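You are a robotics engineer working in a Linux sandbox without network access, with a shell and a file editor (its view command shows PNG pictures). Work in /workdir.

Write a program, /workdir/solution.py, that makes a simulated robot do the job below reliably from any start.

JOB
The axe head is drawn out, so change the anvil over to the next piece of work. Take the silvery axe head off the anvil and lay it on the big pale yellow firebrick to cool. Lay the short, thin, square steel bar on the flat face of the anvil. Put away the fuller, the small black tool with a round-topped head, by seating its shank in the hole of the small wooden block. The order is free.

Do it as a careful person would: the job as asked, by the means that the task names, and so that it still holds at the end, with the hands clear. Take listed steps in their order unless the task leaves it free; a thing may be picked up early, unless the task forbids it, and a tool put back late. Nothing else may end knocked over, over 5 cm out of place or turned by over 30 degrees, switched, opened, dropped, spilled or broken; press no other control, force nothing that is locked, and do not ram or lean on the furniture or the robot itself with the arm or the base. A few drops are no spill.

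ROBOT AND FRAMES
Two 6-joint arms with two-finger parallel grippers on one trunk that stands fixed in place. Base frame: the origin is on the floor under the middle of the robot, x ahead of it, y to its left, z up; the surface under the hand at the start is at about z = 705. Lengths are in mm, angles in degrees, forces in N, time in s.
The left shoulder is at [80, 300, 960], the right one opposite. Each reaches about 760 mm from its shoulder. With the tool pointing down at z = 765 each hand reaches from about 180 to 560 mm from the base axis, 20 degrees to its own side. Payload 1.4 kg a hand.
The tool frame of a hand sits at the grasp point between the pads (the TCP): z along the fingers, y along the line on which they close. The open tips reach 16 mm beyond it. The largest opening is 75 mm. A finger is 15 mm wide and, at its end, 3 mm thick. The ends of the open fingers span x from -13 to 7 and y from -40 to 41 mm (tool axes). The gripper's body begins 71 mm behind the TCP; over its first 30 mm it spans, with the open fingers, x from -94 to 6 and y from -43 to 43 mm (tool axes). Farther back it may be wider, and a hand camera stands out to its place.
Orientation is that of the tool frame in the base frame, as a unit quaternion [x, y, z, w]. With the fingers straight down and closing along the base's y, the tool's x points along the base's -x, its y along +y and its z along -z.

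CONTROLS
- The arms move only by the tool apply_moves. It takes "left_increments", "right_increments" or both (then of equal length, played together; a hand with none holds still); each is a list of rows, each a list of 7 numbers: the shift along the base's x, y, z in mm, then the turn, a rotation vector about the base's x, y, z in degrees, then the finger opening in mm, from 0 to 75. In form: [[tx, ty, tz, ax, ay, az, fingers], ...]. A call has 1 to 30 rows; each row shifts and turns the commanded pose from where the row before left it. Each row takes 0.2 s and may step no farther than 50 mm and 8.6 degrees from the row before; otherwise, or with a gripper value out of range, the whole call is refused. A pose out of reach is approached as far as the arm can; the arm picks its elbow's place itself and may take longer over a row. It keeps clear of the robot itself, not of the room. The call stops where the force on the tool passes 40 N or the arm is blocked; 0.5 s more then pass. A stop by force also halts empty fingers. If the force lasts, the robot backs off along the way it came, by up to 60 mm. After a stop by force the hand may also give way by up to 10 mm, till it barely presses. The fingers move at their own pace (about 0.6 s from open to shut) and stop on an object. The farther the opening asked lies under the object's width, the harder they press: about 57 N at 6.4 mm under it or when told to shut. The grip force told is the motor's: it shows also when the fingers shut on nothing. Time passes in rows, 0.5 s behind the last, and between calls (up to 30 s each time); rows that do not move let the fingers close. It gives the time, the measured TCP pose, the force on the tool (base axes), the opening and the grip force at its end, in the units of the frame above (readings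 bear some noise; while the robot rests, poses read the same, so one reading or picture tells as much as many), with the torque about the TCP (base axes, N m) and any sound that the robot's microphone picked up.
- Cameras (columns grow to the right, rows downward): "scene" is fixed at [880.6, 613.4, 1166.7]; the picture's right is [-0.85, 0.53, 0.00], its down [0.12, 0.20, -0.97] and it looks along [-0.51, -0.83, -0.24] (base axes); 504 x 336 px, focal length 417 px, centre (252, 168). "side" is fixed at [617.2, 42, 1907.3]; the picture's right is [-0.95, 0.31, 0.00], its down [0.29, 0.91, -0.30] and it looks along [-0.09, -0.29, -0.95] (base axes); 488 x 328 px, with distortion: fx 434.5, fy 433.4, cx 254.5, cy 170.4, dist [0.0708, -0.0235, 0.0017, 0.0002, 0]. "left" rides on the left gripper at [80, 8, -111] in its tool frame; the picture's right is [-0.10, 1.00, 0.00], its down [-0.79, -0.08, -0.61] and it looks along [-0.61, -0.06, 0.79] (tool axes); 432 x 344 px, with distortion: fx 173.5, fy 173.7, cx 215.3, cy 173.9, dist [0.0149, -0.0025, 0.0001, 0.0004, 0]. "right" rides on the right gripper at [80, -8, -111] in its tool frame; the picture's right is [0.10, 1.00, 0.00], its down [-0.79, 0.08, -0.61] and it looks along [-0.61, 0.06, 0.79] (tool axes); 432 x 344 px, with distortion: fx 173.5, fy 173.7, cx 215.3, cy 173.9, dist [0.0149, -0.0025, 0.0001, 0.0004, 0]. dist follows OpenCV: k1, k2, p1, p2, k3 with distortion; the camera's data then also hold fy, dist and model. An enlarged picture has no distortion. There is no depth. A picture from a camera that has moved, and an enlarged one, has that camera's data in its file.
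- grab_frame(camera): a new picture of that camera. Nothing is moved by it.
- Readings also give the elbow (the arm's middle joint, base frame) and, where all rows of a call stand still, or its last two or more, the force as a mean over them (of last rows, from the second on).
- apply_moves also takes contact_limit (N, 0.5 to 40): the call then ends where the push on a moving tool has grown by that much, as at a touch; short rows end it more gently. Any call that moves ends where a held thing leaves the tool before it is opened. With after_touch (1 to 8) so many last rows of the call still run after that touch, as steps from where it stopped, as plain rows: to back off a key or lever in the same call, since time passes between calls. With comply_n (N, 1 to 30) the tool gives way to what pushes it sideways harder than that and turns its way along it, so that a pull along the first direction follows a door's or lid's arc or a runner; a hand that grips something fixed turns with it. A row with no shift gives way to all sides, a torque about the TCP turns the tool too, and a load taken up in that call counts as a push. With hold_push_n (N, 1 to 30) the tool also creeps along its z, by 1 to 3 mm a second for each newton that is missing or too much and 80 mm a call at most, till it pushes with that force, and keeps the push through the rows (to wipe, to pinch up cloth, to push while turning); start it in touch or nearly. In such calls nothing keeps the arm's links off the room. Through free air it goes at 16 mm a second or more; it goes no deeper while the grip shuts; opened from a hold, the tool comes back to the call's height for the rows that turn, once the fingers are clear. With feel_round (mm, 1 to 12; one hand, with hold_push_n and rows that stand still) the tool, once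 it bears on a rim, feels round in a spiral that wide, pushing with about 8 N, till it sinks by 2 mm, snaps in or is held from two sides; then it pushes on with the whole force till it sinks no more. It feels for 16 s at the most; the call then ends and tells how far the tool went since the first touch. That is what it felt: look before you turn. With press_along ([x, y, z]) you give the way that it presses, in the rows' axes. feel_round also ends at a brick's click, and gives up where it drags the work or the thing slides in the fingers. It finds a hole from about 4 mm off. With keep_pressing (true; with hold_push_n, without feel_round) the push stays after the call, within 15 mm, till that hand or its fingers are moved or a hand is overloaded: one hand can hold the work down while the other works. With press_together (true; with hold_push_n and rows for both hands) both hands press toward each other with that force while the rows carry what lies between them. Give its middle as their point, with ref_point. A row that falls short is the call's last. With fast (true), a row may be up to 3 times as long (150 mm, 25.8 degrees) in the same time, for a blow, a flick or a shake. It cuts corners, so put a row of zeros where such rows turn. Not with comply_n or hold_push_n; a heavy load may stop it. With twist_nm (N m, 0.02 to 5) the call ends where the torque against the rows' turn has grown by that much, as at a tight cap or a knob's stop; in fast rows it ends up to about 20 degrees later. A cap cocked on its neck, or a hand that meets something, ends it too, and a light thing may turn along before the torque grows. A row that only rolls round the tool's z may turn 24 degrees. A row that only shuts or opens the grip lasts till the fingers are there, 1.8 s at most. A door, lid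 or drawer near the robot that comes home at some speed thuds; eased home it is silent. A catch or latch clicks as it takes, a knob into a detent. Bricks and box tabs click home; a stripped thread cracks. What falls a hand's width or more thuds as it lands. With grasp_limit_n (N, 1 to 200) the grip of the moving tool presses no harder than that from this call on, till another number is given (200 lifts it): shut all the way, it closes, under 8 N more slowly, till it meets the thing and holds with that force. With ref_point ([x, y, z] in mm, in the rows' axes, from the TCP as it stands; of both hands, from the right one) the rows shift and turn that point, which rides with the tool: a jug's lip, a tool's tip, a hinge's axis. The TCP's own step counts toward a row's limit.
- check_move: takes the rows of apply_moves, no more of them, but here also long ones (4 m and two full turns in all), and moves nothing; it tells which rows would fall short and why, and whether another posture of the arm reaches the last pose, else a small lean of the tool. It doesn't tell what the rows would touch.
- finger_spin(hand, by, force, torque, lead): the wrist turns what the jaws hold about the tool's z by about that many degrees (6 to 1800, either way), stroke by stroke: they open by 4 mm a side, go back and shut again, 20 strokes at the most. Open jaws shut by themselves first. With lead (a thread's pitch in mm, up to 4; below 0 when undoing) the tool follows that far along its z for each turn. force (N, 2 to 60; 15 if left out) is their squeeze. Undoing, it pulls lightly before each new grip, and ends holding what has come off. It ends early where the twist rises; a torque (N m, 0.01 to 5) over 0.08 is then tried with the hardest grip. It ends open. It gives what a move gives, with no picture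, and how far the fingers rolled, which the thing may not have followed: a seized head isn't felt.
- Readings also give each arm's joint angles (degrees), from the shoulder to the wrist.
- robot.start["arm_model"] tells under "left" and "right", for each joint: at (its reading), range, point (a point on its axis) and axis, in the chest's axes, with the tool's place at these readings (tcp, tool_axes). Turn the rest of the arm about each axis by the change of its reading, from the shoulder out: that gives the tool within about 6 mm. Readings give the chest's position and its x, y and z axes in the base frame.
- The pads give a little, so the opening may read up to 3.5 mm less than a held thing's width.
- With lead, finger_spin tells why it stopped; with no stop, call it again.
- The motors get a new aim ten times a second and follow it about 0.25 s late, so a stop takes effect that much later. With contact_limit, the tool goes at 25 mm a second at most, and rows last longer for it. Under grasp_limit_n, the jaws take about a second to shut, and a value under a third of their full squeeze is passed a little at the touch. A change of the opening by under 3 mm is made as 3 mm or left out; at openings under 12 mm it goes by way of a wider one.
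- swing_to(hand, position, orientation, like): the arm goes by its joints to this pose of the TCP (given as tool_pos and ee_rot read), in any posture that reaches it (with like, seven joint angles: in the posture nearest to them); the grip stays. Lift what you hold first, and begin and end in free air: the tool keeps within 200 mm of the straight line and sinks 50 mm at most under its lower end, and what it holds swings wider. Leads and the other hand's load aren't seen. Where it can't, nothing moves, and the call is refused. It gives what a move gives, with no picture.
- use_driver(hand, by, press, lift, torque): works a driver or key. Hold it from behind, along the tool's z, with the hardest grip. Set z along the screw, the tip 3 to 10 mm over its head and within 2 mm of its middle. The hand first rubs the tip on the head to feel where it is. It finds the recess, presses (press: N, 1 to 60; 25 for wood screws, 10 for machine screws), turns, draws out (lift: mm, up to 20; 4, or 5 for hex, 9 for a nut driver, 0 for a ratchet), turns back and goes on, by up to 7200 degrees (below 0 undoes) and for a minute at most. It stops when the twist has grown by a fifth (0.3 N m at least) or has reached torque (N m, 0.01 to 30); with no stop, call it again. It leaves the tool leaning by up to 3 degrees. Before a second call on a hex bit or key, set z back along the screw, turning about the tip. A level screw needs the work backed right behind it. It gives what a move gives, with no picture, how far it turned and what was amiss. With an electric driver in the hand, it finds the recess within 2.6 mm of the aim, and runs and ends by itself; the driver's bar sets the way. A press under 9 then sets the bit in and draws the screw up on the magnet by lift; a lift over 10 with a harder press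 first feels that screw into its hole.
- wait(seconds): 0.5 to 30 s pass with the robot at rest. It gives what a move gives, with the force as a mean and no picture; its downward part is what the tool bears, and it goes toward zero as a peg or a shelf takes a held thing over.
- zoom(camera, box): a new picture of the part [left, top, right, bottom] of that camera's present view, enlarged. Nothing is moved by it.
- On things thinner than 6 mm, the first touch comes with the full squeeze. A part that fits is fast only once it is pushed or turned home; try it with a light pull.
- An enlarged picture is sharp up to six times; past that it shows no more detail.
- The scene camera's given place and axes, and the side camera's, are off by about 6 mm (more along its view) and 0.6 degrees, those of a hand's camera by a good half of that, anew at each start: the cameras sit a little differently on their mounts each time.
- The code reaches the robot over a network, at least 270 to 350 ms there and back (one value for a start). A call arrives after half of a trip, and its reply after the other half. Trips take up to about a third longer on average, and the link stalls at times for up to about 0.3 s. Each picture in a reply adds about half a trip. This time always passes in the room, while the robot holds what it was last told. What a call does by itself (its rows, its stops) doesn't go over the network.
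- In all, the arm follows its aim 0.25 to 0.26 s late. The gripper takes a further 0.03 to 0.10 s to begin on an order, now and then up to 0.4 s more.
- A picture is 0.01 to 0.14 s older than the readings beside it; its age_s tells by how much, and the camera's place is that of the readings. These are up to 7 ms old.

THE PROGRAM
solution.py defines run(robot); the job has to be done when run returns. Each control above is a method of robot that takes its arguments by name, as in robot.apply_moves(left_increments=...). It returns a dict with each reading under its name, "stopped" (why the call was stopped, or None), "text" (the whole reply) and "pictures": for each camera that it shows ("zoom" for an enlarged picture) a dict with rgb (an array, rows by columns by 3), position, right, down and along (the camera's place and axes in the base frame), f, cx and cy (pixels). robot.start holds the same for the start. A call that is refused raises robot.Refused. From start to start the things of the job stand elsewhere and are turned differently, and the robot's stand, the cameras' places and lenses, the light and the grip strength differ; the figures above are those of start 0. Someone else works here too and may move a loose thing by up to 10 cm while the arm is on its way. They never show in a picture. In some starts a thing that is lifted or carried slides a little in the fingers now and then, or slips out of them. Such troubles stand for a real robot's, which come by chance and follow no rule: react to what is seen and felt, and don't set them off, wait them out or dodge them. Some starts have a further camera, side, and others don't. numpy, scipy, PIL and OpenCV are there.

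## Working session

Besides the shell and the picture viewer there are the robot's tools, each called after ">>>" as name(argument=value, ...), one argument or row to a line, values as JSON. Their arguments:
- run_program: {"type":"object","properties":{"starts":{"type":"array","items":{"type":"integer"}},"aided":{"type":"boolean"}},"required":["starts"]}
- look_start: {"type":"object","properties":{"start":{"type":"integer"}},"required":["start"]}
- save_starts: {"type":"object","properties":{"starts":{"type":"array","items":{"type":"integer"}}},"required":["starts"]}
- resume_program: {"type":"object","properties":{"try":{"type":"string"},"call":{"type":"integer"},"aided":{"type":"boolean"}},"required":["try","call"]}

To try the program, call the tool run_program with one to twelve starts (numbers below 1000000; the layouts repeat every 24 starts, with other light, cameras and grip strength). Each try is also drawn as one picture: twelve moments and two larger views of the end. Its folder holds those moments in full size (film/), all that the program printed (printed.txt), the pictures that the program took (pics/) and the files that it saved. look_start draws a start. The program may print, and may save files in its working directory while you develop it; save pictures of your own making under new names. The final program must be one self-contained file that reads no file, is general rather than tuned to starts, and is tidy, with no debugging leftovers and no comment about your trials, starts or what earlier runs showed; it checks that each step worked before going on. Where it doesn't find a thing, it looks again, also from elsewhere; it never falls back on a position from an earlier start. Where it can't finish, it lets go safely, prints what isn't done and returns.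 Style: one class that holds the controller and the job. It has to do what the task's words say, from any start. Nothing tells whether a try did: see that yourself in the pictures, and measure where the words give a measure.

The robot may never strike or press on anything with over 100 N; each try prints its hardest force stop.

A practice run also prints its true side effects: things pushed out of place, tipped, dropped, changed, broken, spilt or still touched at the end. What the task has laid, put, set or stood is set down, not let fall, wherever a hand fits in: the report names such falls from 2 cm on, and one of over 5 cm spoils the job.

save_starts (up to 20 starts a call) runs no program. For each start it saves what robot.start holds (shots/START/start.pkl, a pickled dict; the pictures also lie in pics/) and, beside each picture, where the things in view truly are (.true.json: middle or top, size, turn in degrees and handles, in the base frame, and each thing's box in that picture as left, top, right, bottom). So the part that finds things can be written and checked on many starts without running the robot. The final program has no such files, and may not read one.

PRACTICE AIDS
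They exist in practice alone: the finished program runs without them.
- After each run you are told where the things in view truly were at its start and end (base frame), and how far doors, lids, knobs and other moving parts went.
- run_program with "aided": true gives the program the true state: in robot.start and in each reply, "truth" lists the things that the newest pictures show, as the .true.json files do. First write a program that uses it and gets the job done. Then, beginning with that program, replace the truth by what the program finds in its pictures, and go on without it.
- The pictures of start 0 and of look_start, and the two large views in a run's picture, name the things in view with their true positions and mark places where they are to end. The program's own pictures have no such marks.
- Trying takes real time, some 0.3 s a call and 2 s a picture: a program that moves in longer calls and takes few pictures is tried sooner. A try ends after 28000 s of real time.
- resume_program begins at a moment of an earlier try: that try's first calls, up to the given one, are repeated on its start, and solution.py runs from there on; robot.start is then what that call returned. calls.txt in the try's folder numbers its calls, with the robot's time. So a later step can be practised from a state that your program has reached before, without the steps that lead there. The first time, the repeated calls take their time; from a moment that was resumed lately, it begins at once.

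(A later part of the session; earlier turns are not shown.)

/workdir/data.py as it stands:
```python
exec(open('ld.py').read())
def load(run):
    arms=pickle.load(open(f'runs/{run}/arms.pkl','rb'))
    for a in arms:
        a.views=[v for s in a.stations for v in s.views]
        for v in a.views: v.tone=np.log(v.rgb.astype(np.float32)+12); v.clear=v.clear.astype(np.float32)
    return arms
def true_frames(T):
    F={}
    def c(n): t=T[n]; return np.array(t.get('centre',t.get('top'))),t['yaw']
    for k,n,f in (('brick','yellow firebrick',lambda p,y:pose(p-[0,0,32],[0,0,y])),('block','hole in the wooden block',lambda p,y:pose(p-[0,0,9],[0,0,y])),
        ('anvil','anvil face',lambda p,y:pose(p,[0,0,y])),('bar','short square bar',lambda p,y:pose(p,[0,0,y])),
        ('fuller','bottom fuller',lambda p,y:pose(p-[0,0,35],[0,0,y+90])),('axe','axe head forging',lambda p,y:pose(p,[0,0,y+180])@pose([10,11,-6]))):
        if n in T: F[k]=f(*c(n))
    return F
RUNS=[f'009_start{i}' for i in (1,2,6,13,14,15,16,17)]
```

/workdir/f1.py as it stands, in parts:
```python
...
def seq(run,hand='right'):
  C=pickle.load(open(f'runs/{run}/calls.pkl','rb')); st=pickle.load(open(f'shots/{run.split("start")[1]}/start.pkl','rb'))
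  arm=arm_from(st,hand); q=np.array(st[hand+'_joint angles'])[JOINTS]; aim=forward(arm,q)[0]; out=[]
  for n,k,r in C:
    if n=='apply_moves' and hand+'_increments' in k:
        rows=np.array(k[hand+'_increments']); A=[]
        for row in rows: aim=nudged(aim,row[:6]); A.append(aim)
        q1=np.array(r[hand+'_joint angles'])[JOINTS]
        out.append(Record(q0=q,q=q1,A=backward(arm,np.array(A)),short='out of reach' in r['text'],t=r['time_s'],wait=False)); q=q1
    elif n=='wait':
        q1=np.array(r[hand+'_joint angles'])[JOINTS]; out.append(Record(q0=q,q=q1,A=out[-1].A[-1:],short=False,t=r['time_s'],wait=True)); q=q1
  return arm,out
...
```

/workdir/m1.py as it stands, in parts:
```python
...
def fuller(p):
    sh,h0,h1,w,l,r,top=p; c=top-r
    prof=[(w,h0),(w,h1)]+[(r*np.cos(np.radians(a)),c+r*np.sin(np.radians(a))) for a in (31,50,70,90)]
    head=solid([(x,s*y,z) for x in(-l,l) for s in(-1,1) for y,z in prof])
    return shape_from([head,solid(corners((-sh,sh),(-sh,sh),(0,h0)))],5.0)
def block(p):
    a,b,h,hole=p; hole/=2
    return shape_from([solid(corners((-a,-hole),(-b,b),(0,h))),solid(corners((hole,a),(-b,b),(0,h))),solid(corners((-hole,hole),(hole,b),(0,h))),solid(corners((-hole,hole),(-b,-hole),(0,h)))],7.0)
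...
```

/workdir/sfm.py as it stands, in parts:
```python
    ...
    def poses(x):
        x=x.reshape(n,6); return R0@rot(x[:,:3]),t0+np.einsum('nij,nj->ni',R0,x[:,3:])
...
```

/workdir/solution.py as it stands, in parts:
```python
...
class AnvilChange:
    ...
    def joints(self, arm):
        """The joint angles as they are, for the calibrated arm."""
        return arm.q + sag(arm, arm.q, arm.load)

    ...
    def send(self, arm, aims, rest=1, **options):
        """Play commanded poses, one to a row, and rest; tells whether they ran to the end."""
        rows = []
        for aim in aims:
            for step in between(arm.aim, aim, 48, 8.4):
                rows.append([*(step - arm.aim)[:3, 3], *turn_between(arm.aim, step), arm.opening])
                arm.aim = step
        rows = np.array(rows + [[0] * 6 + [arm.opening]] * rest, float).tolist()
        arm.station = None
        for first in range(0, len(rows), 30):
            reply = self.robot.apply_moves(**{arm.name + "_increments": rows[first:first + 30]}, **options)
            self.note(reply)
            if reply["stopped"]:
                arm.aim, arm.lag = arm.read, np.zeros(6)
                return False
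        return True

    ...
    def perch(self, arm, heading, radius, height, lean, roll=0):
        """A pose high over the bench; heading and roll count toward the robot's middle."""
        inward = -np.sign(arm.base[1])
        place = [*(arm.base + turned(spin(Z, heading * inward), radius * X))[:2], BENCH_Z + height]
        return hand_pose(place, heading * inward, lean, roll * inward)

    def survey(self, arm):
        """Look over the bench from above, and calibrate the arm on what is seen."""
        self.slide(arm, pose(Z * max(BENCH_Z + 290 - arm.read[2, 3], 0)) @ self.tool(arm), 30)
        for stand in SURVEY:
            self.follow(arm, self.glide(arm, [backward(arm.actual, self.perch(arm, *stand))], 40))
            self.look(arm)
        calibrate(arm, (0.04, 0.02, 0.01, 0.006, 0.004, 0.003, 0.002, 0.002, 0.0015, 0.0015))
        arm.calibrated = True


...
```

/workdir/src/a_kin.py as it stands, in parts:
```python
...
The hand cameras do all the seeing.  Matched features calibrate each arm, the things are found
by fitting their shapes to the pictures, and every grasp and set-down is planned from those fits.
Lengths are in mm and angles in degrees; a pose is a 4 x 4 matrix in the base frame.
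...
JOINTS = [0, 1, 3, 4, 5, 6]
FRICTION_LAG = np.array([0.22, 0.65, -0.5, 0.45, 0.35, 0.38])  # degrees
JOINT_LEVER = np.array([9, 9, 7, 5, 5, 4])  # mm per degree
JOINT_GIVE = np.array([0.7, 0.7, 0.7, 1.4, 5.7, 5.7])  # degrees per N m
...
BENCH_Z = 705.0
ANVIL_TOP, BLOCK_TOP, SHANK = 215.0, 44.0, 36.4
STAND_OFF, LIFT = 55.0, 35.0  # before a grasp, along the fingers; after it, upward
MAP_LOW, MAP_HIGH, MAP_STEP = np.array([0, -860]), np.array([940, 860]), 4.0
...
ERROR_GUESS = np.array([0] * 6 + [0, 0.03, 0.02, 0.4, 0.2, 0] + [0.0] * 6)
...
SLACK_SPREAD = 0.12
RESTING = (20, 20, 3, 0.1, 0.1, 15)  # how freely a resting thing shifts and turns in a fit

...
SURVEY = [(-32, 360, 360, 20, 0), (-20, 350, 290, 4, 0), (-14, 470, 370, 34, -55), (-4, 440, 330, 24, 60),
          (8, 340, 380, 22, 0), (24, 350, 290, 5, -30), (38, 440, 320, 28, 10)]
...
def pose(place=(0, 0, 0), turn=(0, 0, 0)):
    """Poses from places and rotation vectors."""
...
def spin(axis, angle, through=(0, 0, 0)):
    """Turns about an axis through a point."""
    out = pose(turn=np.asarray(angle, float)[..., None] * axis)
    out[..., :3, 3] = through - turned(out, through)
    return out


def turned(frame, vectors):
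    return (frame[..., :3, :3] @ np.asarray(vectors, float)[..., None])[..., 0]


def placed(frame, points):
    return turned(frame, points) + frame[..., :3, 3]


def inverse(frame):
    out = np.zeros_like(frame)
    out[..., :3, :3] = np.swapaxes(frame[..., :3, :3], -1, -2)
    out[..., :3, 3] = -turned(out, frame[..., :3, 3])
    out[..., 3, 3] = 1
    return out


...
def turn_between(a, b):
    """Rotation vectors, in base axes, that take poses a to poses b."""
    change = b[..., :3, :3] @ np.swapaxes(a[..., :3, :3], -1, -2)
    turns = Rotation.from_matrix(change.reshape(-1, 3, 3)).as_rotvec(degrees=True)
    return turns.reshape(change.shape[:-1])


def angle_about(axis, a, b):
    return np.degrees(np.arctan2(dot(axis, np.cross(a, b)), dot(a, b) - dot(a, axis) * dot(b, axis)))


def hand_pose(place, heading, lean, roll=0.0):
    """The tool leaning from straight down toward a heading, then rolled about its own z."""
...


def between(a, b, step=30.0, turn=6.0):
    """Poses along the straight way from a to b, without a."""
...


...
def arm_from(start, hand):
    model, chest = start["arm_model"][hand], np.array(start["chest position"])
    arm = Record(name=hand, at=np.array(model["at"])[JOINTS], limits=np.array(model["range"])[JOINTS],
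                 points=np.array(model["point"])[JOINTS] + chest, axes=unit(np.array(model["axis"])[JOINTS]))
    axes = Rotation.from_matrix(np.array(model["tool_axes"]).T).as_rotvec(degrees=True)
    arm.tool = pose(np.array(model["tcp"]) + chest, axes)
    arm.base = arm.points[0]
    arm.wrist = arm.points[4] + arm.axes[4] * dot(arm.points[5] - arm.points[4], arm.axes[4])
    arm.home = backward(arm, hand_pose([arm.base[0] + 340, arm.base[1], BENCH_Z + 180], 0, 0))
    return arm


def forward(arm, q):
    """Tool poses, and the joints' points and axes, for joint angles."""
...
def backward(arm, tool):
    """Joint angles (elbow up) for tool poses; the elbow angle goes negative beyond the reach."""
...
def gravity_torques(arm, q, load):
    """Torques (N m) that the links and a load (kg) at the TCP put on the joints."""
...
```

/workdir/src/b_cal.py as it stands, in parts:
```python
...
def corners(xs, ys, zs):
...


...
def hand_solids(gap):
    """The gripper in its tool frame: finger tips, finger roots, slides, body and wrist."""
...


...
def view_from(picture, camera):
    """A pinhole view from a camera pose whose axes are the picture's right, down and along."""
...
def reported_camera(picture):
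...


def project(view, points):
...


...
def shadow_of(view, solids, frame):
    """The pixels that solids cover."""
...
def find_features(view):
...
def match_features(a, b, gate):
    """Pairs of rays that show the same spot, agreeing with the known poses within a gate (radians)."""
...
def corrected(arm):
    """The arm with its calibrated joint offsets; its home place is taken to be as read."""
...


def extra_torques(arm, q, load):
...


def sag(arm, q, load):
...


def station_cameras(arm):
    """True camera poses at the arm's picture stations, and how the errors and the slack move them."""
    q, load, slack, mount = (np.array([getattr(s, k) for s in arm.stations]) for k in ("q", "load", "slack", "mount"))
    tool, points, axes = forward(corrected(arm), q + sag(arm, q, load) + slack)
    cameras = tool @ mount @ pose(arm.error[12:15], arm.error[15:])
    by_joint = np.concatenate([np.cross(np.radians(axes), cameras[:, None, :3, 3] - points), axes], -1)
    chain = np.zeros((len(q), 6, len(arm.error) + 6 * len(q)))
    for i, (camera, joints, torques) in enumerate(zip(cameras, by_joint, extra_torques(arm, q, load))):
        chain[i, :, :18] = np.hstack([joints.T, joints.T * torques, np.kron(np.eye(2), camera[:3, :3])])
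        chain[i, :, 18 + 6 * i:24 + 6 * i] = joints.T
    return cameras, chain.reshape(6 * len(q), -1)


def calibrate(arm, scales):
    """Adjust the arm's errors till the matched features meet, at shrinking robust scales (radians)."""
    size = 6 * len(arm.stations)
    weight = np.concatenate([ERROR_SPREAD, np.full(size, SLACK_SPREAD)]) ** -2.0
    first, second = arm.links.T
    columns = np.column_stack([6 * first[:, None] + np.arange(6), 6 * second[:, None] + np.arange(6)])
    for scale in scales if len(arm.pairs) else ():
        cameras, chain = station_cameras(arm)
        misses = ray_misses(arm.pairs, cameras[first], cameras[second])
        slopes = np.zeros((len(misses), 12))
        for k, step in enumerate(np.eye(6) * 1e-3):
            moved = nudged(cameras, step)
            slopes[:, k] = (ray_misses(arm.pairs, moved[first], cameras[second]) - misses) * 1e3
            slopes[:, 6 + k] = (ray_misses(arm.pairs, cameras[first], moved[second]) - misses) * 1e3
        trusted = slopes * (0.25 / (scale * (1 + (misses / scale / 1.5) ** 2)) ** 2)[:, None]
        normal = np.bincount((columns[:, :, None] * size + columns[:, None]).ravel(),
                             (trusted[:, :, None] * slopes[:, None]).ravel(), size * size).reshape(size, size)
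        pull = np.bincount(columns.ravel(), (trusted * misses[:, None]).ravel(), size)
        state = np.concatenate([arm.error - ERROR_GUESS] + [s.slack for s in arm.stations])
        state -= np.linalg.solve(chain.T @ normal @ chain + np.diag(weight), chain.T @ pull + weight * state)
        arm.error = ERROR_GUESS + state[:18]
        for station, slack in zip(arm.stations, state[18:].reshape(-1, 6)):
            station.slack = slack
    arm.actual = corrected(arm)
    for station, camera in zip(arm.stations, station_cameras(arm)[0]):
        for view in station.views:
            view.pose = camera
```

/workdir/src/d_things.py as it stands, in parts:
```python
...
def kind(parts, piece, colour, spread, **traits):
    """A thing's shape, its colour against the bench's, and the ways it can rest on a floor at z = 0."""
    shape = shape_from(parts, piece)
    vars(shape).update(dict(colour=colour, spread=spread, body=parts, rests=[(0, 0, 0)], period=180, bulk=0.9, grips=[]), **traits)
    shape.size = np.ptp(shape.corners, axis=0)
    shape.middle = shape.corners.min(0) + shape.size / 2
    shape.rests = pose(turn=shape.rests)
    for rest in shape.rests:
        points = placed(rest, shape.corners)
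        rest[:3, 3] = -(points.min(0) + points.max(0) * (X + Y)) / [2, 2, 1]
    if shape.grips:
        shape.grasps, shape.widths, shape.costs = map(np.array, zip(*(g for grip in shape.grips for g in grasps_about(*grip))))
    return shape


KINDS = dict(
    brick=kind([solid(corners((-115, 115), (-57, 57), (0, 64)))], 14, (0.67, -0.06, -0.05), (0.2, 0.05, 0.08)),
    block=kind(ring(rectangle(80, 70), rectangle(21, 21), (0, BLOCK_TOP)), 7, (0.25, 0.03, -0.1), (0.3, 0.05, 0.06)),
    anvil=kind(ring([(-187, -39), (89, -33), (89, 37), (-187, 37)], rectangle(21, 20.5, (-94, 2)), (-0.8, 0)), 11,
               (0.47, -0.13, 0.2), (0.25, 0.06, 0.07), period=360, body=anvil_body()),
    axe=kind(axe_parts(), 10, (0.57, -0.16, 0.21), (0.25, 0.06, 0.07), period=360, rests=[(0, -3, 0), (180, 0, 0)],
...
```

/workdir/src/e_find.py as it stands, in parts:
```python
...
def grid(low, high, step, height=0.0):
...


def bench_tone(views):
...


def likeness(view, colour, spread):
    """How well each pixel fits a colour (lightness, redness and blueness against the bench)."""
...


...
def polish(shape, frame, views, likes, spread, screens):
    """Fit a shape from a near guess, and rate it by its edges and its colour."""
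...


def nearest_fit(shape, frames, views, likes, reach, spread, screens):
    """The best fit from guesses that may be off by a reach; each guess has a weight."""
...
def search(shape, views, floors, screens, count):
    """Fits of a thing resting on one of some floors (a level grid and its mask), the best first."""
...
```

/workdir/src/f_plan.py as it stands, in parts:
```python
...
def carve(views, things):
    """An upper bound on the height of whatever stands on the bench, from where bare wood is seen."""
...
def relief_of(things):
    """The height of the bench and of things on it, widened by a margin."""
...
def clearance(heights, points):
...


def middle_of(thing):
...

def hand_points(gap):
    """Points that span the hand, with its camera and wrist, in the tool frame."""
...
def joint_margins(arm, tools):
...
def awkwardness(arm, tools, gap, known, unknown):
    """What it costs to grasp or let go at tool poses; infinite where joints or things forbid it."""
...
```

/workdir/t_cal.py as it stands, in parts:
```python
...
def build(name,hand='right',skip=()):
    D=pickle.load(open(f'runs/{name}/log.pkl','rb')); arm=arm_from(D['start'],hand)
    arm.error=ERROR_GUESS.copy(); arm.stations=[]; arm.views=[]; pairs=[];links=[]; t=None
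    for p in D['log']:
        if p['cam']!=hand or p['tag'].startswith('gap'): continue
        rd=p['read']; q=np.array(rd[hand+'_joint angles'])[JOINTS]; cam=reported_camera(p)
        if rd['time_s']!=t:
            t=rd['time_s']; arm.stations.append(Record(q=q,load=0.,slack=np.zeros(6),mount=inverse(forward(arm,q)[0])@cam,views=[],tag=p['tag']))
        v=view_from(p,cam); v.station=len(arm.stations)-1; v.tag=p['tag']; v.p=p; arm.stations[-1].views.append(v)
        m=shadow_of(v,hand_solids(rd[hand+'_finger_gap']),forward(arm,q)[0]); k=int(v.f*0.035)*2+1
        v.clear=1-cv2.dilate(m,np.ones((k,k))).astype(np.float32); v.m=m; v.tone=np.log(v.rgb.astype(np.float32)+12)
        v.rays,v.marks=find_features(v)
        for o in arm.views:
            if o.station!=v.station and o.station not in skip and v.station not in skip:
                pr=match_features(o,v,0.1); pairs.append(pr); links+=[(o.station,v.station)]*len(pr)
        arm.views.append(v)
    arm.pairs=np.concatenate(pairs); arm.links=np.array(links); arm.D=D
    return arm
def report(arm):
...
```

View /workdir/pics/a.png

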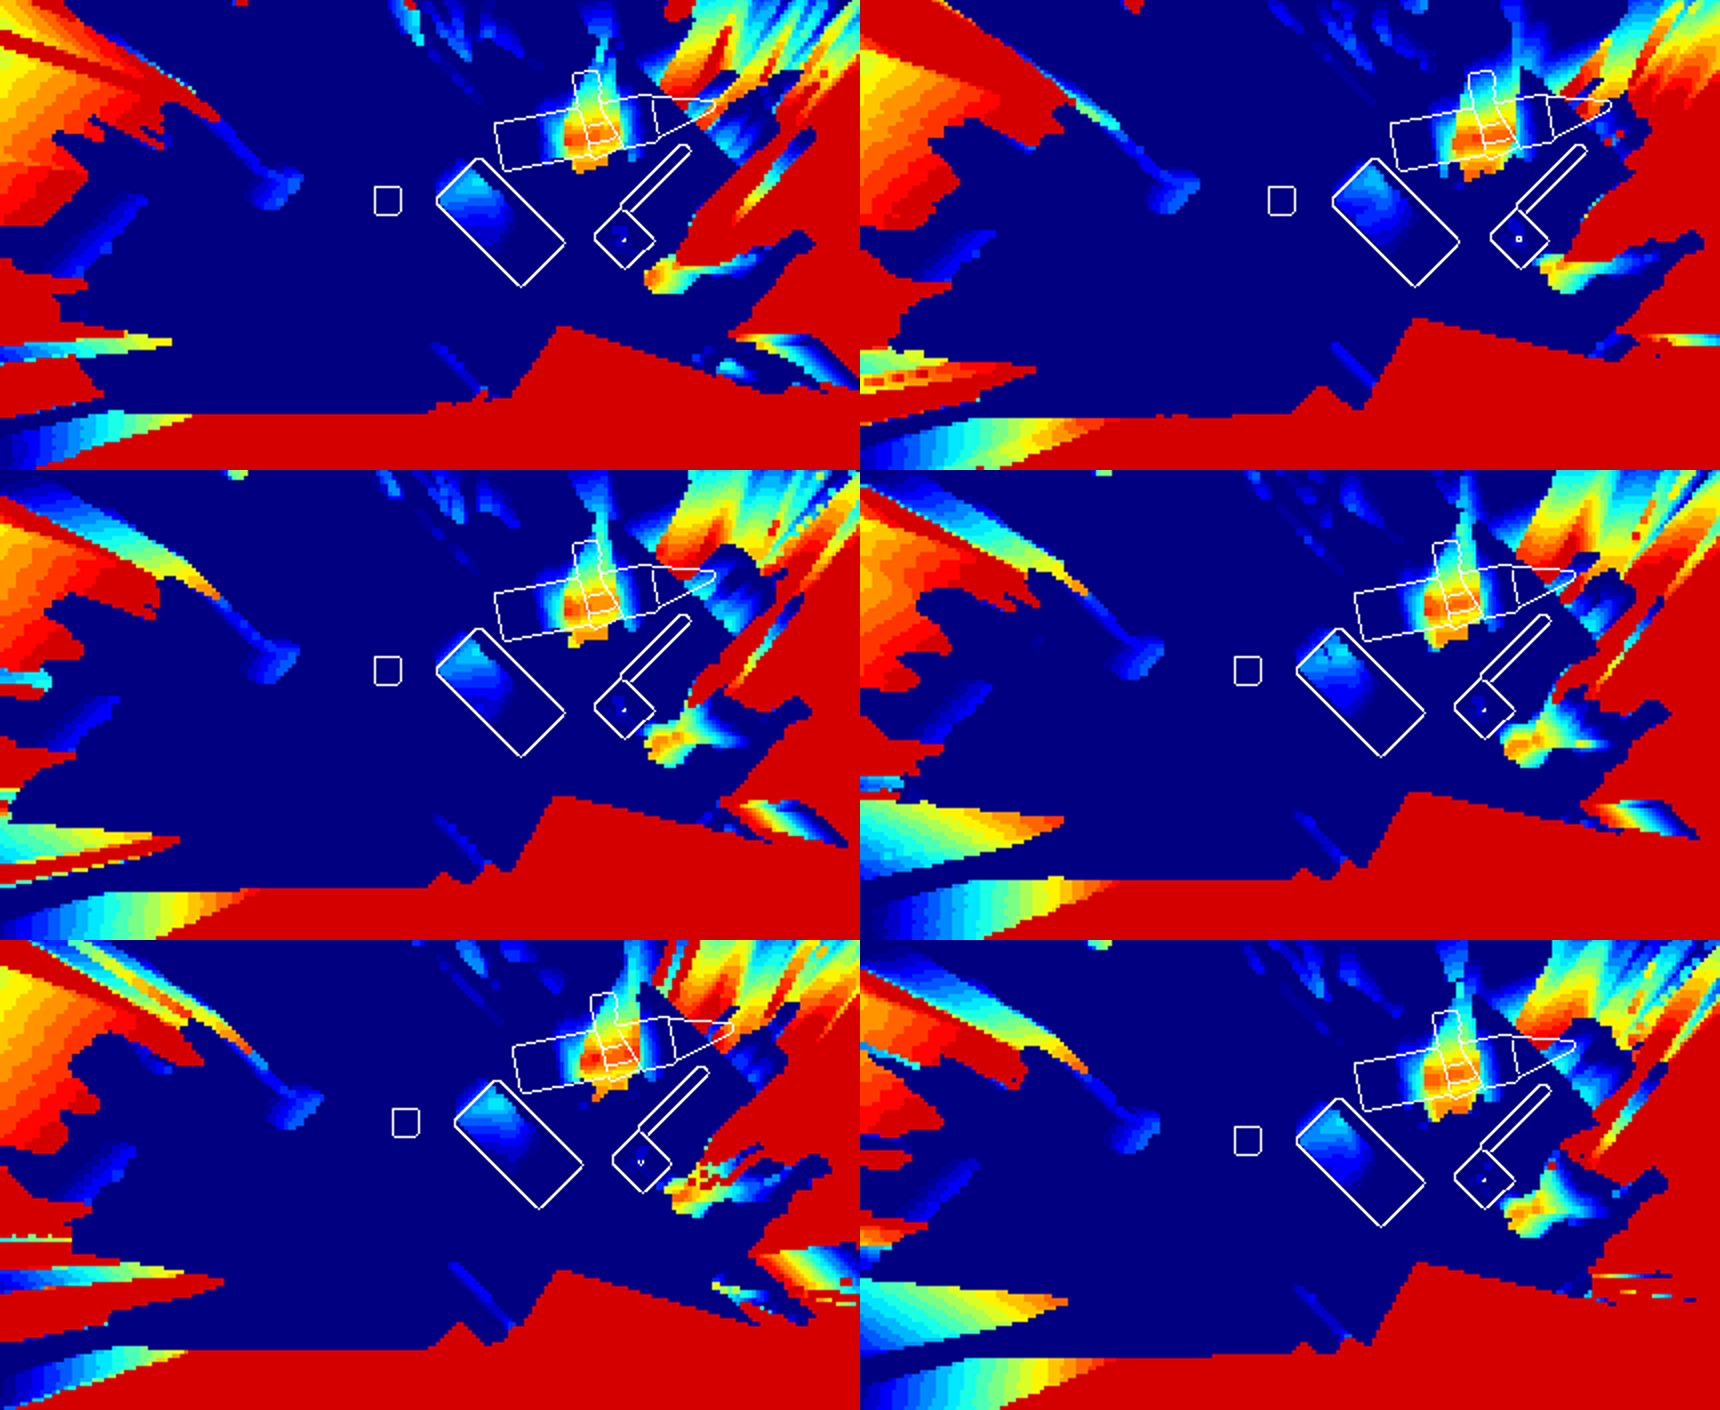

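```bash
cd /workdir; cat > src/g_job.py <<'E'


# ---------------------------------------------------------------- the controller and the job

class AnvilChange:
    def __init__(self, robot):
        self.robot = robot
        self.arms = [arm_from(robot.start, hand) for hand in ("right", "left")]
        self.note(robot.start)
        for arm in self.arms:
            arm.error, arm.stations, arm.survey, arm.trim = ERROR_GUESS.copy(), [], [], np.zeros(6)
            arm.pairs, arm.links = np.zeros((0, 2, 3)), np.zeros((0, 2), int)
            arm.actual, arm.aim, arm.opening, arm.load, arm.thing = corrected(arm), arm.read, 75.0, 0.0, None
            arm.picture = robot.start["pictures"][arm.name]
            arm.mount = inverse(arm.read) @ reported_camera(arm.picture)
            arm.bench, arm.parked = None, True
        self.things = {name: Record(name=name, shape=shape, frame=None) for name, shape in KINDS.items()}
        self.brick, self.block, self.anvil, self.axe, self.bar, self.fuller = self.things.values()
        self.unknown = None

    def others(self, thing=None):
        """The things that rest in known places, but for one."""
        return [t for t in self.things.values() if t is not thing and t.frame is not None]

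    # ------------------------------------------------------------ moving

    def note(self, reply):
        for arm in self.arms:
            arm.q = np.array(reply[arm.name + "_joint angles"])[JOINTS]
            arm.read = forward(arm, arm.q)[0]
            arm.gap = reply[arm.name + "_finger_gap"]

    def joints(self, arm):
        """The joint angles as they are, for the calibrated arm."""
        return arm.q + sag(arm, arm.q, arm.load)

    def tool(self, arm):
        return forward(arm.actual, self.joints(arm))[0]

    def send(self, arm, aims, rest=1, **options):
        """Play commanded poses, one to a row, and rest; tells whether they ran to the end."""
        rows = []
        for aim in aims:
            for step in between(arm.aim, aim, 48, 8.4):
                rows.append([*(step - arm.aim)[:3, 3], *turn_between(arm.aim, step), arm.opening])
                arm.aim = step
        rows = np.array(rows + [[0] * 6 + [arm.opening]] * rest, float).tolist()
        for first in range(0, len(rows), 30):
            reply = self.robot.apply_moves(**{arm.name + "_increments": rows[first:first + 30]}, **options)
            self.note(reply)
            if reply["stopped"] or "out of reach" in reply["text"]:
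                arm.aim = arm.read
                return False
        return True

    def follow(self, arm, knots, pace, shake=False, load=None):
        """Move through joint angles at about a pace (mm a row), easing in and out.

        The commands make up for the load, which may change on the way.  A small shake that dies
        away at the end frees the joints from their friction.
        """
        knots = np.array([self.joints(arm), *knots])
        marks = np.cumsum([0, *np.linalg.norm(np.diff(knots, axis=0) * JOINT_LEVER, axis=1) + 1e-6])
        count = int(marks[-1] / pace * 1.4) + (2 if load is None else 6)
        swing = np.concatenate([np.full(count, 1.9), np.linspace(2.3, 0.3, 15), [0]]) if shake else np.zeros(count)
        share = (1 - np.cos(np.pi * np.minimum(np.arange(1, len(swing) + 1) / count, 1))) / 2
        path = np.column_stack([np.interp(share * marks[-1], marks, joint) for joint in knots.T])
        loads = np.interp(share, (0, 1), (arm.load, arm.load if load is None else load))
        droop = JOINT_GIVE * (gravity_torques(arm, path, loads) - gravity_torques(arm, path, 0.0))
        path += arm.trim - droop - sag(arm, path, loads) + np.outer(swing * (-1) ** np.arange(len(swing)), FRICTION_LAG)
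        arm.load = loads[-1]
        return self.send(arm, forward(arm, np.clip(path, *(arm.limits + [0.5, -0.5]).T))[0])

    def line(self, arm, start, goal):
        """Joint angles along a straight line of the tool, kept within the joints' limits."""
        return np.clip(backward(arm.actual, between(start, goal, 10, 3)), *(arm.limits + [1, -1]).T)

    def slide(self, arm, goal, pace=8.0, **options):
        return self.follow(arm, self.line(arm, self.tool(arm), goal), pace, **options)

    def settle(self, arm, goal, within):
        """Bring the tool to a pose in free air, trimming the commands by the readings."""
        for _ in range(4):
            if not self.slide(arm, goal, shake=True):
                return False
            arm.trim = np.clip(arm.trim + 0.8 * (backward(arm.actual, goal) - self.joints(arm)), -4, 4)
            if np.linalg.norm((self.tool(arm) - goal)[:3, 3]) < within:
                break
        return True

    def travel(self, arm, goal):
        """Go to a pose by the lowest way that clears everything: up, across and down."""
        for other in self.arms:
            if other is not arm and not other.parked:
                self.park(other)
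        here, arm.parked = self.tool(arm), False
        points = hand_points(arm.gap)
        if arm.thing:
            points = np.concatenate([points, placed(arm.held, arm.thing.shape.corners)])
        heights = relief_of(self.others())
        for level in BENCH_Z + np.arange(60 if self.unknown is not None else 310, 311, 25):
            up, over = (pose(max(level - p[2, 3], 0) * Z) @ p for p in (here, goal))
            rise, fall = self.line(arm, here, up), self.line(arm, over, goal)
            cruise = np.linspace(rise[-1], self.line(arm, over, over)[0], 25)
            swept = placed(forward(arm.actual, cruise)[0][:, None], points)
            if self.unknown is None or min(clearance(heights, swept).min(), clearance(self.unknown, swept).min()) > 30:
                break
        return self.follow(arm, [*rise, *cruise, *fall], 25 if arm.thing else 40)

    def perch(self, arm, heading, radius, height, lean, roll=0):
        """A pose high over the bench; heading and roll count toward the robot's middle."""
        inward = -np.sign(arm.base[1])
        place = arm.base * (X + Y) + turned(spin(Z, heading * inward), radius * X) + (BENCH_Z + height) * Z
        return hand_pose(place, heading * inward, lean, roll * inward)

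    def park(self, arm):
        self.travel(arm, self.perch(arm, -15, 300, 350, 10))
        arm.parked = True

    def fingers(self, arm, opening):
        arm.opening = opening
        self.send(arm, [], rest=4)

    # ------------------------------------------------------------ looking

    def camera(self, arm):
        return self.tool(arm) @ arm.mount @ pose(arm.error[12:15], arm.error[15:])

    def look(self, arm, at=None, width=None):
        """A view from the arm at rest, enlarged to show a width around a place if one is given."""
        for _ in range(4):
            if at is None:
                reply = self.robot.grab_frame(camera=arm.name)
            else:
                wide = view_from(arm.picture, self.camera(arm))
                size = np.array(wide.rgb.shape[1::-1])
                half = size / 2 * np.clip(width * wide.f / max(placed(inverse(wide.pose), at)[2], 50) / size[1], 1 / 6, 1)
                middle = np.clip(project(wide, at), half, size - half)
                reply = self.robot.zoom(camera=arm.name, box=[int(v) for v in (*(middle - half), *(middle + half))])
            picture, = reply["pictures"].values()
            if np.linalg.norm(placed(arm.read, arm.mount[:3, 3]) - picture["position"]) < 1.5:
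                break
            self.note(self.robot.wait(seconds=0.6))
        view = view_from(picture, self.camera(arm))
        covered = shadow_of(view, hand_solids(arm.gap), self.tool(arm))
        view.clear = 1 - cv2.dilate(covered, np.ones((2 * int(view.f * 0.015) + 1,) * 2)).astype(np.float32)
        view.bench, view.q = arm.bench, arm.q
        return view

    def link(self, arm, view, gate):
        """Add a view to those that calibrate the arm."""
        view.rays, view.marks = find_features(view)
        view.slack = np.zeros(6)
        for index, other in enumerate(arm.stations):
            pairs = match_features(other, view, gate)
            arm.pairs = np.concatenate([arm.pairs, pairs])
            arm.links = np.concatenate([arm.links, np.tile([index, len(arm.stations)], (len(pairs), 1))])
        arm.stations.append(view)
        return view

    def survey(self, arm):
        """Look over the bench from above, and calibrate the arm on what is seen."""
        arm.survey = []
        for stand in SURVEY:
            self.travel(arm, self.perch(arm, *stand))
            arm.survey.append(self.link(arm, self.look(arm), 0.1 if arm.bench is None else 0.02))
        calibrate(arm, (0.04, 0.02, 0.01, 0.006, 0.004, 0.003, 0.002, 0.002, 0.0015, 0.0015))
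        arm.bench = bench_tone(arm.survey)
        for view in arm.survey:
            view.bench = arm.bench

    def inspect(self, place, width):
        """Enlarged views of a place from two sides, by the arm that has the better look at it."""
        arm = self.arms[int(place[1] > 230)]
        if not arm.survey:
            self.survey(arm)
        bearing = angle_about(Z, X, place - arm.base) * -np.sign(arm.base[1])
        for side in (-9, 9):
            stands = np.array([self.perch(arm, np.clip(bearing + side, -35, 70), *stand)
                               for stand in product(range(280, 500, 25), (270, 320), range(0, 60, 5))])
            local = placed(inverse(stands @ arm.mount), place)
            costs = np.abs(local[:, 1] / np.maximum(local[:, 2], 1) + 0.35) + np.abs(np.linalg.norm(local, axis=1) - 300) / 400
            margins = joint_margins(arm, stands)[0]
            costs += 9 * ((margins.min(1) < 4) | (margins[:, 2] < 30))
            costs += 9 * (clearance(relief_of(self.others()), placed(stands[:, None], hand_points(75))).min(1) < 45)
            self.travel(arm, stands[costs.argmin()])
            view = self.link(arm, self.look(arm, place, width), 0.015)
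            calibrate(arm, (0.004, 0.002, 0.0015))
            yield view

    # ------------------------------------------------------------ finding

    def floors(self, thing, near=None):
        """Where a thing may rest, around a place or anywhere in reach: level grids and their masks."""
        points = grid(MAP_LOW, MAP_HIGH, 4.0) if near is None else grid(near - 230, near + 230, 4.0)
        allowed = np.min([np.linalg.norm(points + BENCH_Z * Z - arm.base, axis=-1) for arm in self.arms], axis=0) < 760
        if near is not None:
            allowed &= np.linalg.norm((points - near)[..., :2], axis=-1) < 150
        floors = [(points + (BENCH_Z + (ANVIL_TOP if thing is self.anvil else 0)) * Z, allowed)]
        for stand in (self.anvil, self.brick) if thing.shape.grips else ():
            top = placed(stand.frame, stand.shape.middle + stand.shape.size[2] / 2 * Z)
            outside = np.abs(placed(inverse(stand.frame), points) - stand.shape.middle) - stand.shape.size / 2
            floors.append((points + top[2] * Z, allowed & (outside[..., :2].max(-1) < 20)))
        if thing is self.axe and near is None:
            floors = floors[1:]
        return [floor for floor in floors if floor[1].any()]

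    def recognise(self, thing, views, reach=8):
        """Fit a thing near where it is thought to be; tells whether it is there."""
        likes = [likeness(view, thing.shape.colour, thing.shape.spread) for view in views]
        fit = nearest_fit(thing.shape, [(thing.frame, 1)], views, likes, reach, RESTING, self.others(thing))
        self.report("recognise", thing, fit, views)
        if fit.score > thing.shape.sure:
            thing.frame = fit.frame
        return fit.score > thing.shape.sure

    def guesses(self, thing):
        """Places to look for a thing: where it was, then where the surveys show something like it."""
        if thing.frame is not None:
            yield middle_of(thing)
        for arm, afresh in product(self.arms, (False, True)):
            if afresh or arm.survey:
                if afresh:
                    self.survey(arm)
                fits = search(thing.shape, arm.survey, self.floors(thing), self.others(thing), 3)
                yield from (placed(fit.frame, thing.shape.middle) for fit in fits[:2] if fit.score > 0.3)

    def find(self, thing):
        """Look closely for a loose thing; tells whether it was found."""
        for place in self.guesses(thing):
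            views = list(self.inspect(place, 330))
            if thing.frame is not None and self.recognise(thing, views):
                return True
            fits = search(thing.shape, views, self.floors(thing, place), self.others(thing), 3)
            for fit in fits[:2]: self.report("find", thing, fit, views)
            if fits and fits[0].score > thing.shape.sure:
                thing.frame = fits[0].frame
                return True
        thing.frame = None
        return False

    def find_stands(self):
        """Survey till the brick, the block and the anvil are found, and map the bench."""
        stands = (self.brick, self.block, self.anvil)
        for arm in self.arms * 2:
            self.survey(arm)
            for thing in self.things.values():
                if thing.frame is None and (thing in stands or all(t.frame is not None for t in stands)):
                    fits = search(thing.shape, arm.survey, self.floors(thing), self.others(), 3)
                    for fit in fits[:1]: self.report("survey", thing, fit, arm.survey)
                    if fits and fits[0].score > (0.48 if thing in stands else 0.3):
                        thing.frame = fits[0].frame
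            if all(t.frame is not None for t in stands):
                self.unknown = carve([view for arm in self.arms for view in arm.survey], self.others())
                return True
        return False

    # ------------------------------------------------------------ planning

    def goals(self, thing):
        """The poses in which a thing may be let go for good, and what each costs."""
        if thing is self.axe:
            top = self.brick.frame @ pose(self.brick.shape.size[2] * Z)
            goals = [(top @ spin(Z, yaw + end) @ pose(along * X) @ rest, abs(yaw) / 15 + abs(along) / 25)
                     for end, yaw, along, rest in product((0, 180), range(-20, 21, 10), (-24, -12, 0, 12, 24), thing.shape.rests)]
        elif thing is self.bar:
            goals = [(self.anvil.frame @ pose(across * Y + (6 + 38 * np.tan(np.radians(abs(tilt)))) * Z, yaw * Z) @ spin(Y, tilt),
                      (tilt / 7) ** 2 / 2 + abs(across) / 12)
                     for yaw, tilt, across in product(range(0, 360, 10), range(-15, 16, 3), (-10, 0, 10))]
        else:
            goals = [(self.block.frame @ pose((BLOCK_TOP - SHANK + short) * Z, yaw * Z), short / 8)
                     for yaw, short in product(range(0, 360, 90), (0, 4, 8, 12))]
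        return map(np.array, zip(*goals))

    def stops(self, thing):
        """Poses on free spots of the bench where a thing may be laid down for a new grip, and their costs."""
        taken = np.maximum(relief_of(self.others(thing)), self.unknown[:-1]) > BENCH_Z + 12
        room = np.minimum(ndimage.distance_transform_edt(~taken) * MAP_STEP, 80 + thing.shape.size[0] / 2)
        points = grid(MAP_LOW, MAP_HIGH, MAP_STEP, BENCH_Z)
        spots = [points.reshape(-1, 3)[np.argmax(4 * room - np.linalg.norm(points - [x, y, BENCH_Z], axis=-1))]
                 for x, y in ((400, 0), (380, -150))]
        rests = thing.shape.rests[:4]
        stops = [(pose(spot, yaw * Z) @ rest @ spin(Z, flip), 2.0 * (thing is self.fuller and i == 0))
                 for spot, yaw, (i, rest), flip in product(spots, range(0, 360, 30), enumerate(rests), (0, 180))]
        return map(np.array, zip(*stops))

    def plan(self, thing):
        """The arm and grasp of the cheapest way to a goal, and where that grasp may let go."""
        shape, known = thing.shape, relief_of(self.others(thing))
        frames, values = self.goals(thing)
        final = len(frames)

        def costs_at(poses):
            return np.array([awkwardness(arm, poses[..., None, :, :] @ shape.grasps, shape.opening, known, self.unknown)
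                             for arm in self.arms])

        effort = REGRASP + shape.costs + np.array([[0 if arm.survey else 2] for arm in self.arms])
        picks, puts = costs_at(thing.frame), costs_at(frames)
        totals = picks + effort + (puts + values[:, None]).min(1)
        if totals.min() > 2 * REGRASP + 2:
            stops, extras = self.stops(thing)
            frames, values = np.concatenate([frames, stops]), np.concatenate([values, np.full(len(stops), np.inf)])
            puts = np.concatenate([puts, costs_at(stops)], axis=1)
            for _ in range(3):
                onward = effort + (puts + values[:, None]).min(1)
                values[final:] = extras + (puts[:, final:] + onward[:, None]).min((0, 2))
            totals = picks + effort + (puts + values[:, None]).min(1)
        if np.isinf(totals.min()):
            return None
        hand, grasp = np.unravel_index(totals.argmin(), totals.shape)
        return Record(arm=self.arms[hand], grasp=shape.grasps[grasp], width=shape.widths[grasp], cost=totals.min(),
                      frames=frames, values=values, final=final)

    # ------------------------------------------------------------ handling

    def holds(self, arm):
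        return abs(arm.gap - arm.width) < 0.3 * arm.width + 2

    def let_go(self, arm):
        """Open the fingers and draw them back."""
        arm.thing, arm.load = None, 0.0
        self.slide(arm, self.tool(arm))
        self.fingers(arm, max(arm.opening, min(arm.width + 38, 75)))
        self.slide(arm, pose(8 * Z) @ self.tool(arm) @ pose(-STAND_OFF * Z), 10)

    def pick(self, thing, step):
        """Grasp and lift a thing, after a close look at it; tells whether it is in the hand."""
        arm, planned = step.arm, thing.frame
        if not arm.survey:
            self.survey(arm)
        arm.opening, arm.width = thing.shape.opening, step.width
        stand_off = step.grasp @ pose(-STAND_OFF * Z)
        if not (self.travel(arm, planned @ stand_off) and self.settle(arm, planned @ stand_off, 4)):
            return False
        if not self.recognise(thing, [self.look(arm, middle_of(thing), thing.shape.size.max() + 70)], 16):
            return False
        grasp = thing.frame @ step.grasp
        on_floor = clearance(relief_of(self.others(thing)), placed(grasp, 16 * Z)) < 5 and thing is self.bar
        self.slide(arm, grasp @ pose(-20 * Z))
        self.slide(arm, pose(-4 * on_floor * Z) @ grasp, shake=True)
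        self.report("grasp", thing, Record(frame=self.tool(arm) @ inverse(step.grasp), score=0), [])
        arm.held = inverse(self.tool(arm)) @ thing.frame
        arm.held[1, 3], arm.held[:3, :3] = inverse(step.grasp)[1, 3], step.grasp[:3, :3].T
        self.fingers(arm, 0)
        if self.holds(arm):
            arm.thing, thing.frame = thing, None
            self.slide(arm, self.tool(arm), load=thing.shape.kg)
            self.slide(arm, pose(LIFT * Z) @ self.tool(arm), 6)
        return self.keeps(arm, thing)

    def keeps(self, arm, thing):
        """Whether a thing is still in the hand; if not, the hand opens and the thing is thought to lie below it."""
        if arm.thing is None or not self.holds(arm):
            if thing.frame is None:
                thing.frame = self.tool(arm) @ arm.held
                thing.frame[2, 3] -= clearance(relief_of(self.others(thing)), middle_of(thing)) - 15
            self.let_go(arm)
        return arm.thing is not None

    def refit_held(self, arm, view):
        """Measure how the thing sits in the fingers."""
        shape, in_hand = arm.thing.shape, Record(**vars(view))
        in_hand.pose = inverse(self.tool(arm)) @ view.pose
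        likes = [likeness(view, shape.colour, shape.spread)]
        fits = [polish(shape, spin(Y, turn) @ arm.held, [in_hand], likes, IN_HAND, ()) for turn in (0, -10, 10, -22, 22)]
        fit = max(fits, key=lambda fit: fit.score)
        self.report("held", arm.thing, Record(frame=self.tool(arm) @ fit.frame, score=fit.score, change=inverse(arm.held) @ fit.frame), [view])
        if fit.score > shape.sure:
            arm.held = fit.frame

    def put(self, thing, step):
        """Carry the held thing to the best of the planned poses and let it go there."""
        arm = step.arm
        self.refit_held(arm, self.look(arm, 0 * X + placed(self.tool(arm) @ arm.held, thing.shape.middle), thing.shape.size.max() + 60))
        costs = step.values + awkwardness(arm, step.frames @ inverse(arm.held), thing.shape.opening,
                                          relief_of(self.others()), self.unknown)
        choice = costs.argmin()
        goal, seating = step.frames[choice], thing is self.fuller and choice < step.final
        self.report("goal", thing, Record(frame=goal, score=costs[choice]), [])
        hover = pose((SHANK + 14 if seating else 25) * Z) @ goal
        self.travel(arm, hover @ inverse(arm.held))
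        if self.holds(arm):
            self.settle(arm, hover @ inverse(arm.held), 3)
        if not self.keeps(arm, thing):
            return False
        if seating:
            goal = self.seat(arm, goal)
        else:
            self.slide(arm, goal @ inverse(arm.held), 4)
        self.report("down", thing, Record(frame=self.tool(arm) @ arm.held, score=0), [])
        self.slide(arm, pose(-6 * Z) @ goal @ inverse(arm.held), 3, load=0.0)
        thing.frame = self.tool(arm) @ arm.held
        self.report("laid", thing, Record(frame=thing.frame, score=0), [])
        self.let_go(arm)
        return False

    def seat(self, arm, goal):
        """Line the shank up with the hole by sight and lower it in; gives the seated pose."""
        on_block = inverse(self.block.frame) @ goal
        mouth = spin(Z, angle_about(Z, X, on_block[:3, 0]))
        for attempt in range(4):
            for _ in range(4):
                view = self.look(arm, placed(self.block.frame, (BLOCK_TOP + 10) * Z), 130)
                self.refit_held(arm, view)
                self.fuller.frame = self.tool(arm) @ arm.held
                self.recognise(self.block, [view])
                miss, self.fuller.frame = placed(inverse(self.block.frame), self.fuller.frame[:3, 3]), None
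                print("   miss", miss)
                if np.hypot(*miss[:2]) < 0.8 and miss[2] < BLOCK_TOP + 12:
                    break
                self.settle(arm, self.block.frame @ pose((BLOCK_TOP + 7) * Z) @ mouth @ inverse(arm.held), 0.8)
            self.slide(arm, self.block.frame @ pose((BLOCK_TOP - 14) * Z) @ mouth @ inverse(arm.held), 2, shake=True)
            depth = placed(inverse(self.block.frame), (self.tool(arm) @ arm.held)[:3, 3])
            print("   depth", depth)
            if depth[2] < BLOCK_TOP - 7:
                break
            self.slide(arm, pose(10 * Z) @ self.tool(arm), 4)
        goal = self.block.frame @ on_block
        self.slide(arm, goal @ inverse(arm.held), 4, shake=True)
        return goal

    # ------------------------------------------------------------ the job

    def in_place(self, thing):
        if thing is self.fuller:
            seat = placed(inverse(self.block.frame), thing.frame[:3, 3]) - (BLOCK_TOP - SHANK) * Z
            return np.abs(seat).max() < 9 and thing.frame[2, 2] > 0.98
        stand, leeway = (self.brick, (45, 25)) if thing is self.axe else (self.anvil, (55, 22))
        local = placed(inverse(stand.frame), middle_of(thing))
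        return (np.abs(local[:2]) < leeway).all() and 0 < local[2] - stand.shape.corners[:, 2].max() < 25

    def shift(self, thing):
        """Bring a thing to its place; tells whether it is seen there."""
        for _ in range(8):
            if not self.find(thing):
                return False
            if self.in_place(thing):
                return True
            step = self.plan(thing)
            if step is None:
                return False
            self.report("plan " + step.arm.name, thing, Record(frame=thing.frame @ step.grasp, score=step.cost), [])
            if self.pick(thing, step):
                self.put(thing, step)
        return False

    def run(self):
        if self.find_stands():
            for thing in (self.axe, self.bar, self.fuller):
                print(thing.name, self.shift(thing))
        for arm in self.arms:
            if not arm.parked:
                self.park(arm)
E
python - <<'E'
s=open('/workdir/src/a_kin.py').read()
s=s.replace("RESTING = ","REGRASP = 4.0  # what one more grasp costs in a plan\nIN_HAND = (4, 1.5, 4, 1, 8, 1)\nRESTING = ")
open('/workdir/src/a_kin.py','w').write(s)
s=open('/workdir/src/d_things.py').read()
s=s.replace("bulk=0.9, grips=[])","bulk=0.9, grips=[], sure=0.36)")
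open('/workdir/src/d_things.py','w').write(s)
s=open('/workdir/src/b_cal.py').read()
s=s.replace('''    q, load, slack, mount = (np.array([getattr(s, k) for s in arm.stations]) for k in ("q", "load", "slack", "mount"))
    tool, points, axes = forward(corrected(arm), q + sag(arm, q, load) + slack)
    cameras = tool @ mount @''','''    q, slack = np.array([view.q for view in arm.stations]), np.array([view.slack for view in arm.stations])
    tool, points, axes = forward(corrected(arm), q + sag(arm, q, 0.0) + slack)
    cameras = tool @ arm.mount @''').replace("extra_torques(arm, q, load))):","extra_torques(arm, q, 0.0))):")
s=s.replace('''    for station, camera in zip(arm.stations, station_cameras(arm)[0]):
        for view in station.views:
            view.pose = camera''','''    for view, camera in zip(arm.stations, station_cameras(arm)[0]):
        view.pose = camera''')
open('/workdir/src/b_cal.py','w').write(s)
E
grep -n "mount" exp*.py t_cal.py | head; python - <<'E'
exec(open('/workdir/data.py').read())
R,L=load(RUNS[0])
for s in R.stations: d=inverse(R.mount)@s.mount; print(d[:3,3],turn_between(np.eye(4),d))
E
```

```text
t_cal.py:10:            t=rd['time_s']; arm.stations.append(Record(q=q,load=0.,slack=np.zeros(6),mount=inverse(forward(arm,q)[0])@cam,views=[],tag=p['tag']))
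[-0.38  0.13  0.2 ] [-0.02 -0.13  0.07]
[-0.03 -0.06  0.01] [ 0.12 -0.07 -0.  ]
[-0.75  0.04 -0.15] [-0.02 -0.18  0.01]
[-0.12  0.08  0.32] [ 0.14 -0.15 -0.01]
[0.01 0.04 0.22] [ 0.   -0.12  0.13]
[-0.02  0.02  0.35] [-0.05 -0.08 -0.01]
[-0.13  0.34  0.35] [-0.01 -0.1   0.1 ]
[-0.37  0.27  0.55] [-0.1  -0.19  0.08]
[-0.02  0.74  0.38] [-0.06 -0.07  0.08]
[-0.59 -0.08  0.34] [ 0.02 -0.12  0.06]
[-0.08  0.08  0.6 ] [ 0.07 -0.13  0.07]
[-0.07  0.66  0.92] [-0.08 -0.13  0.08]
[-0.44  0.62  0.36] [-0.05 -0.14  0.02]
```

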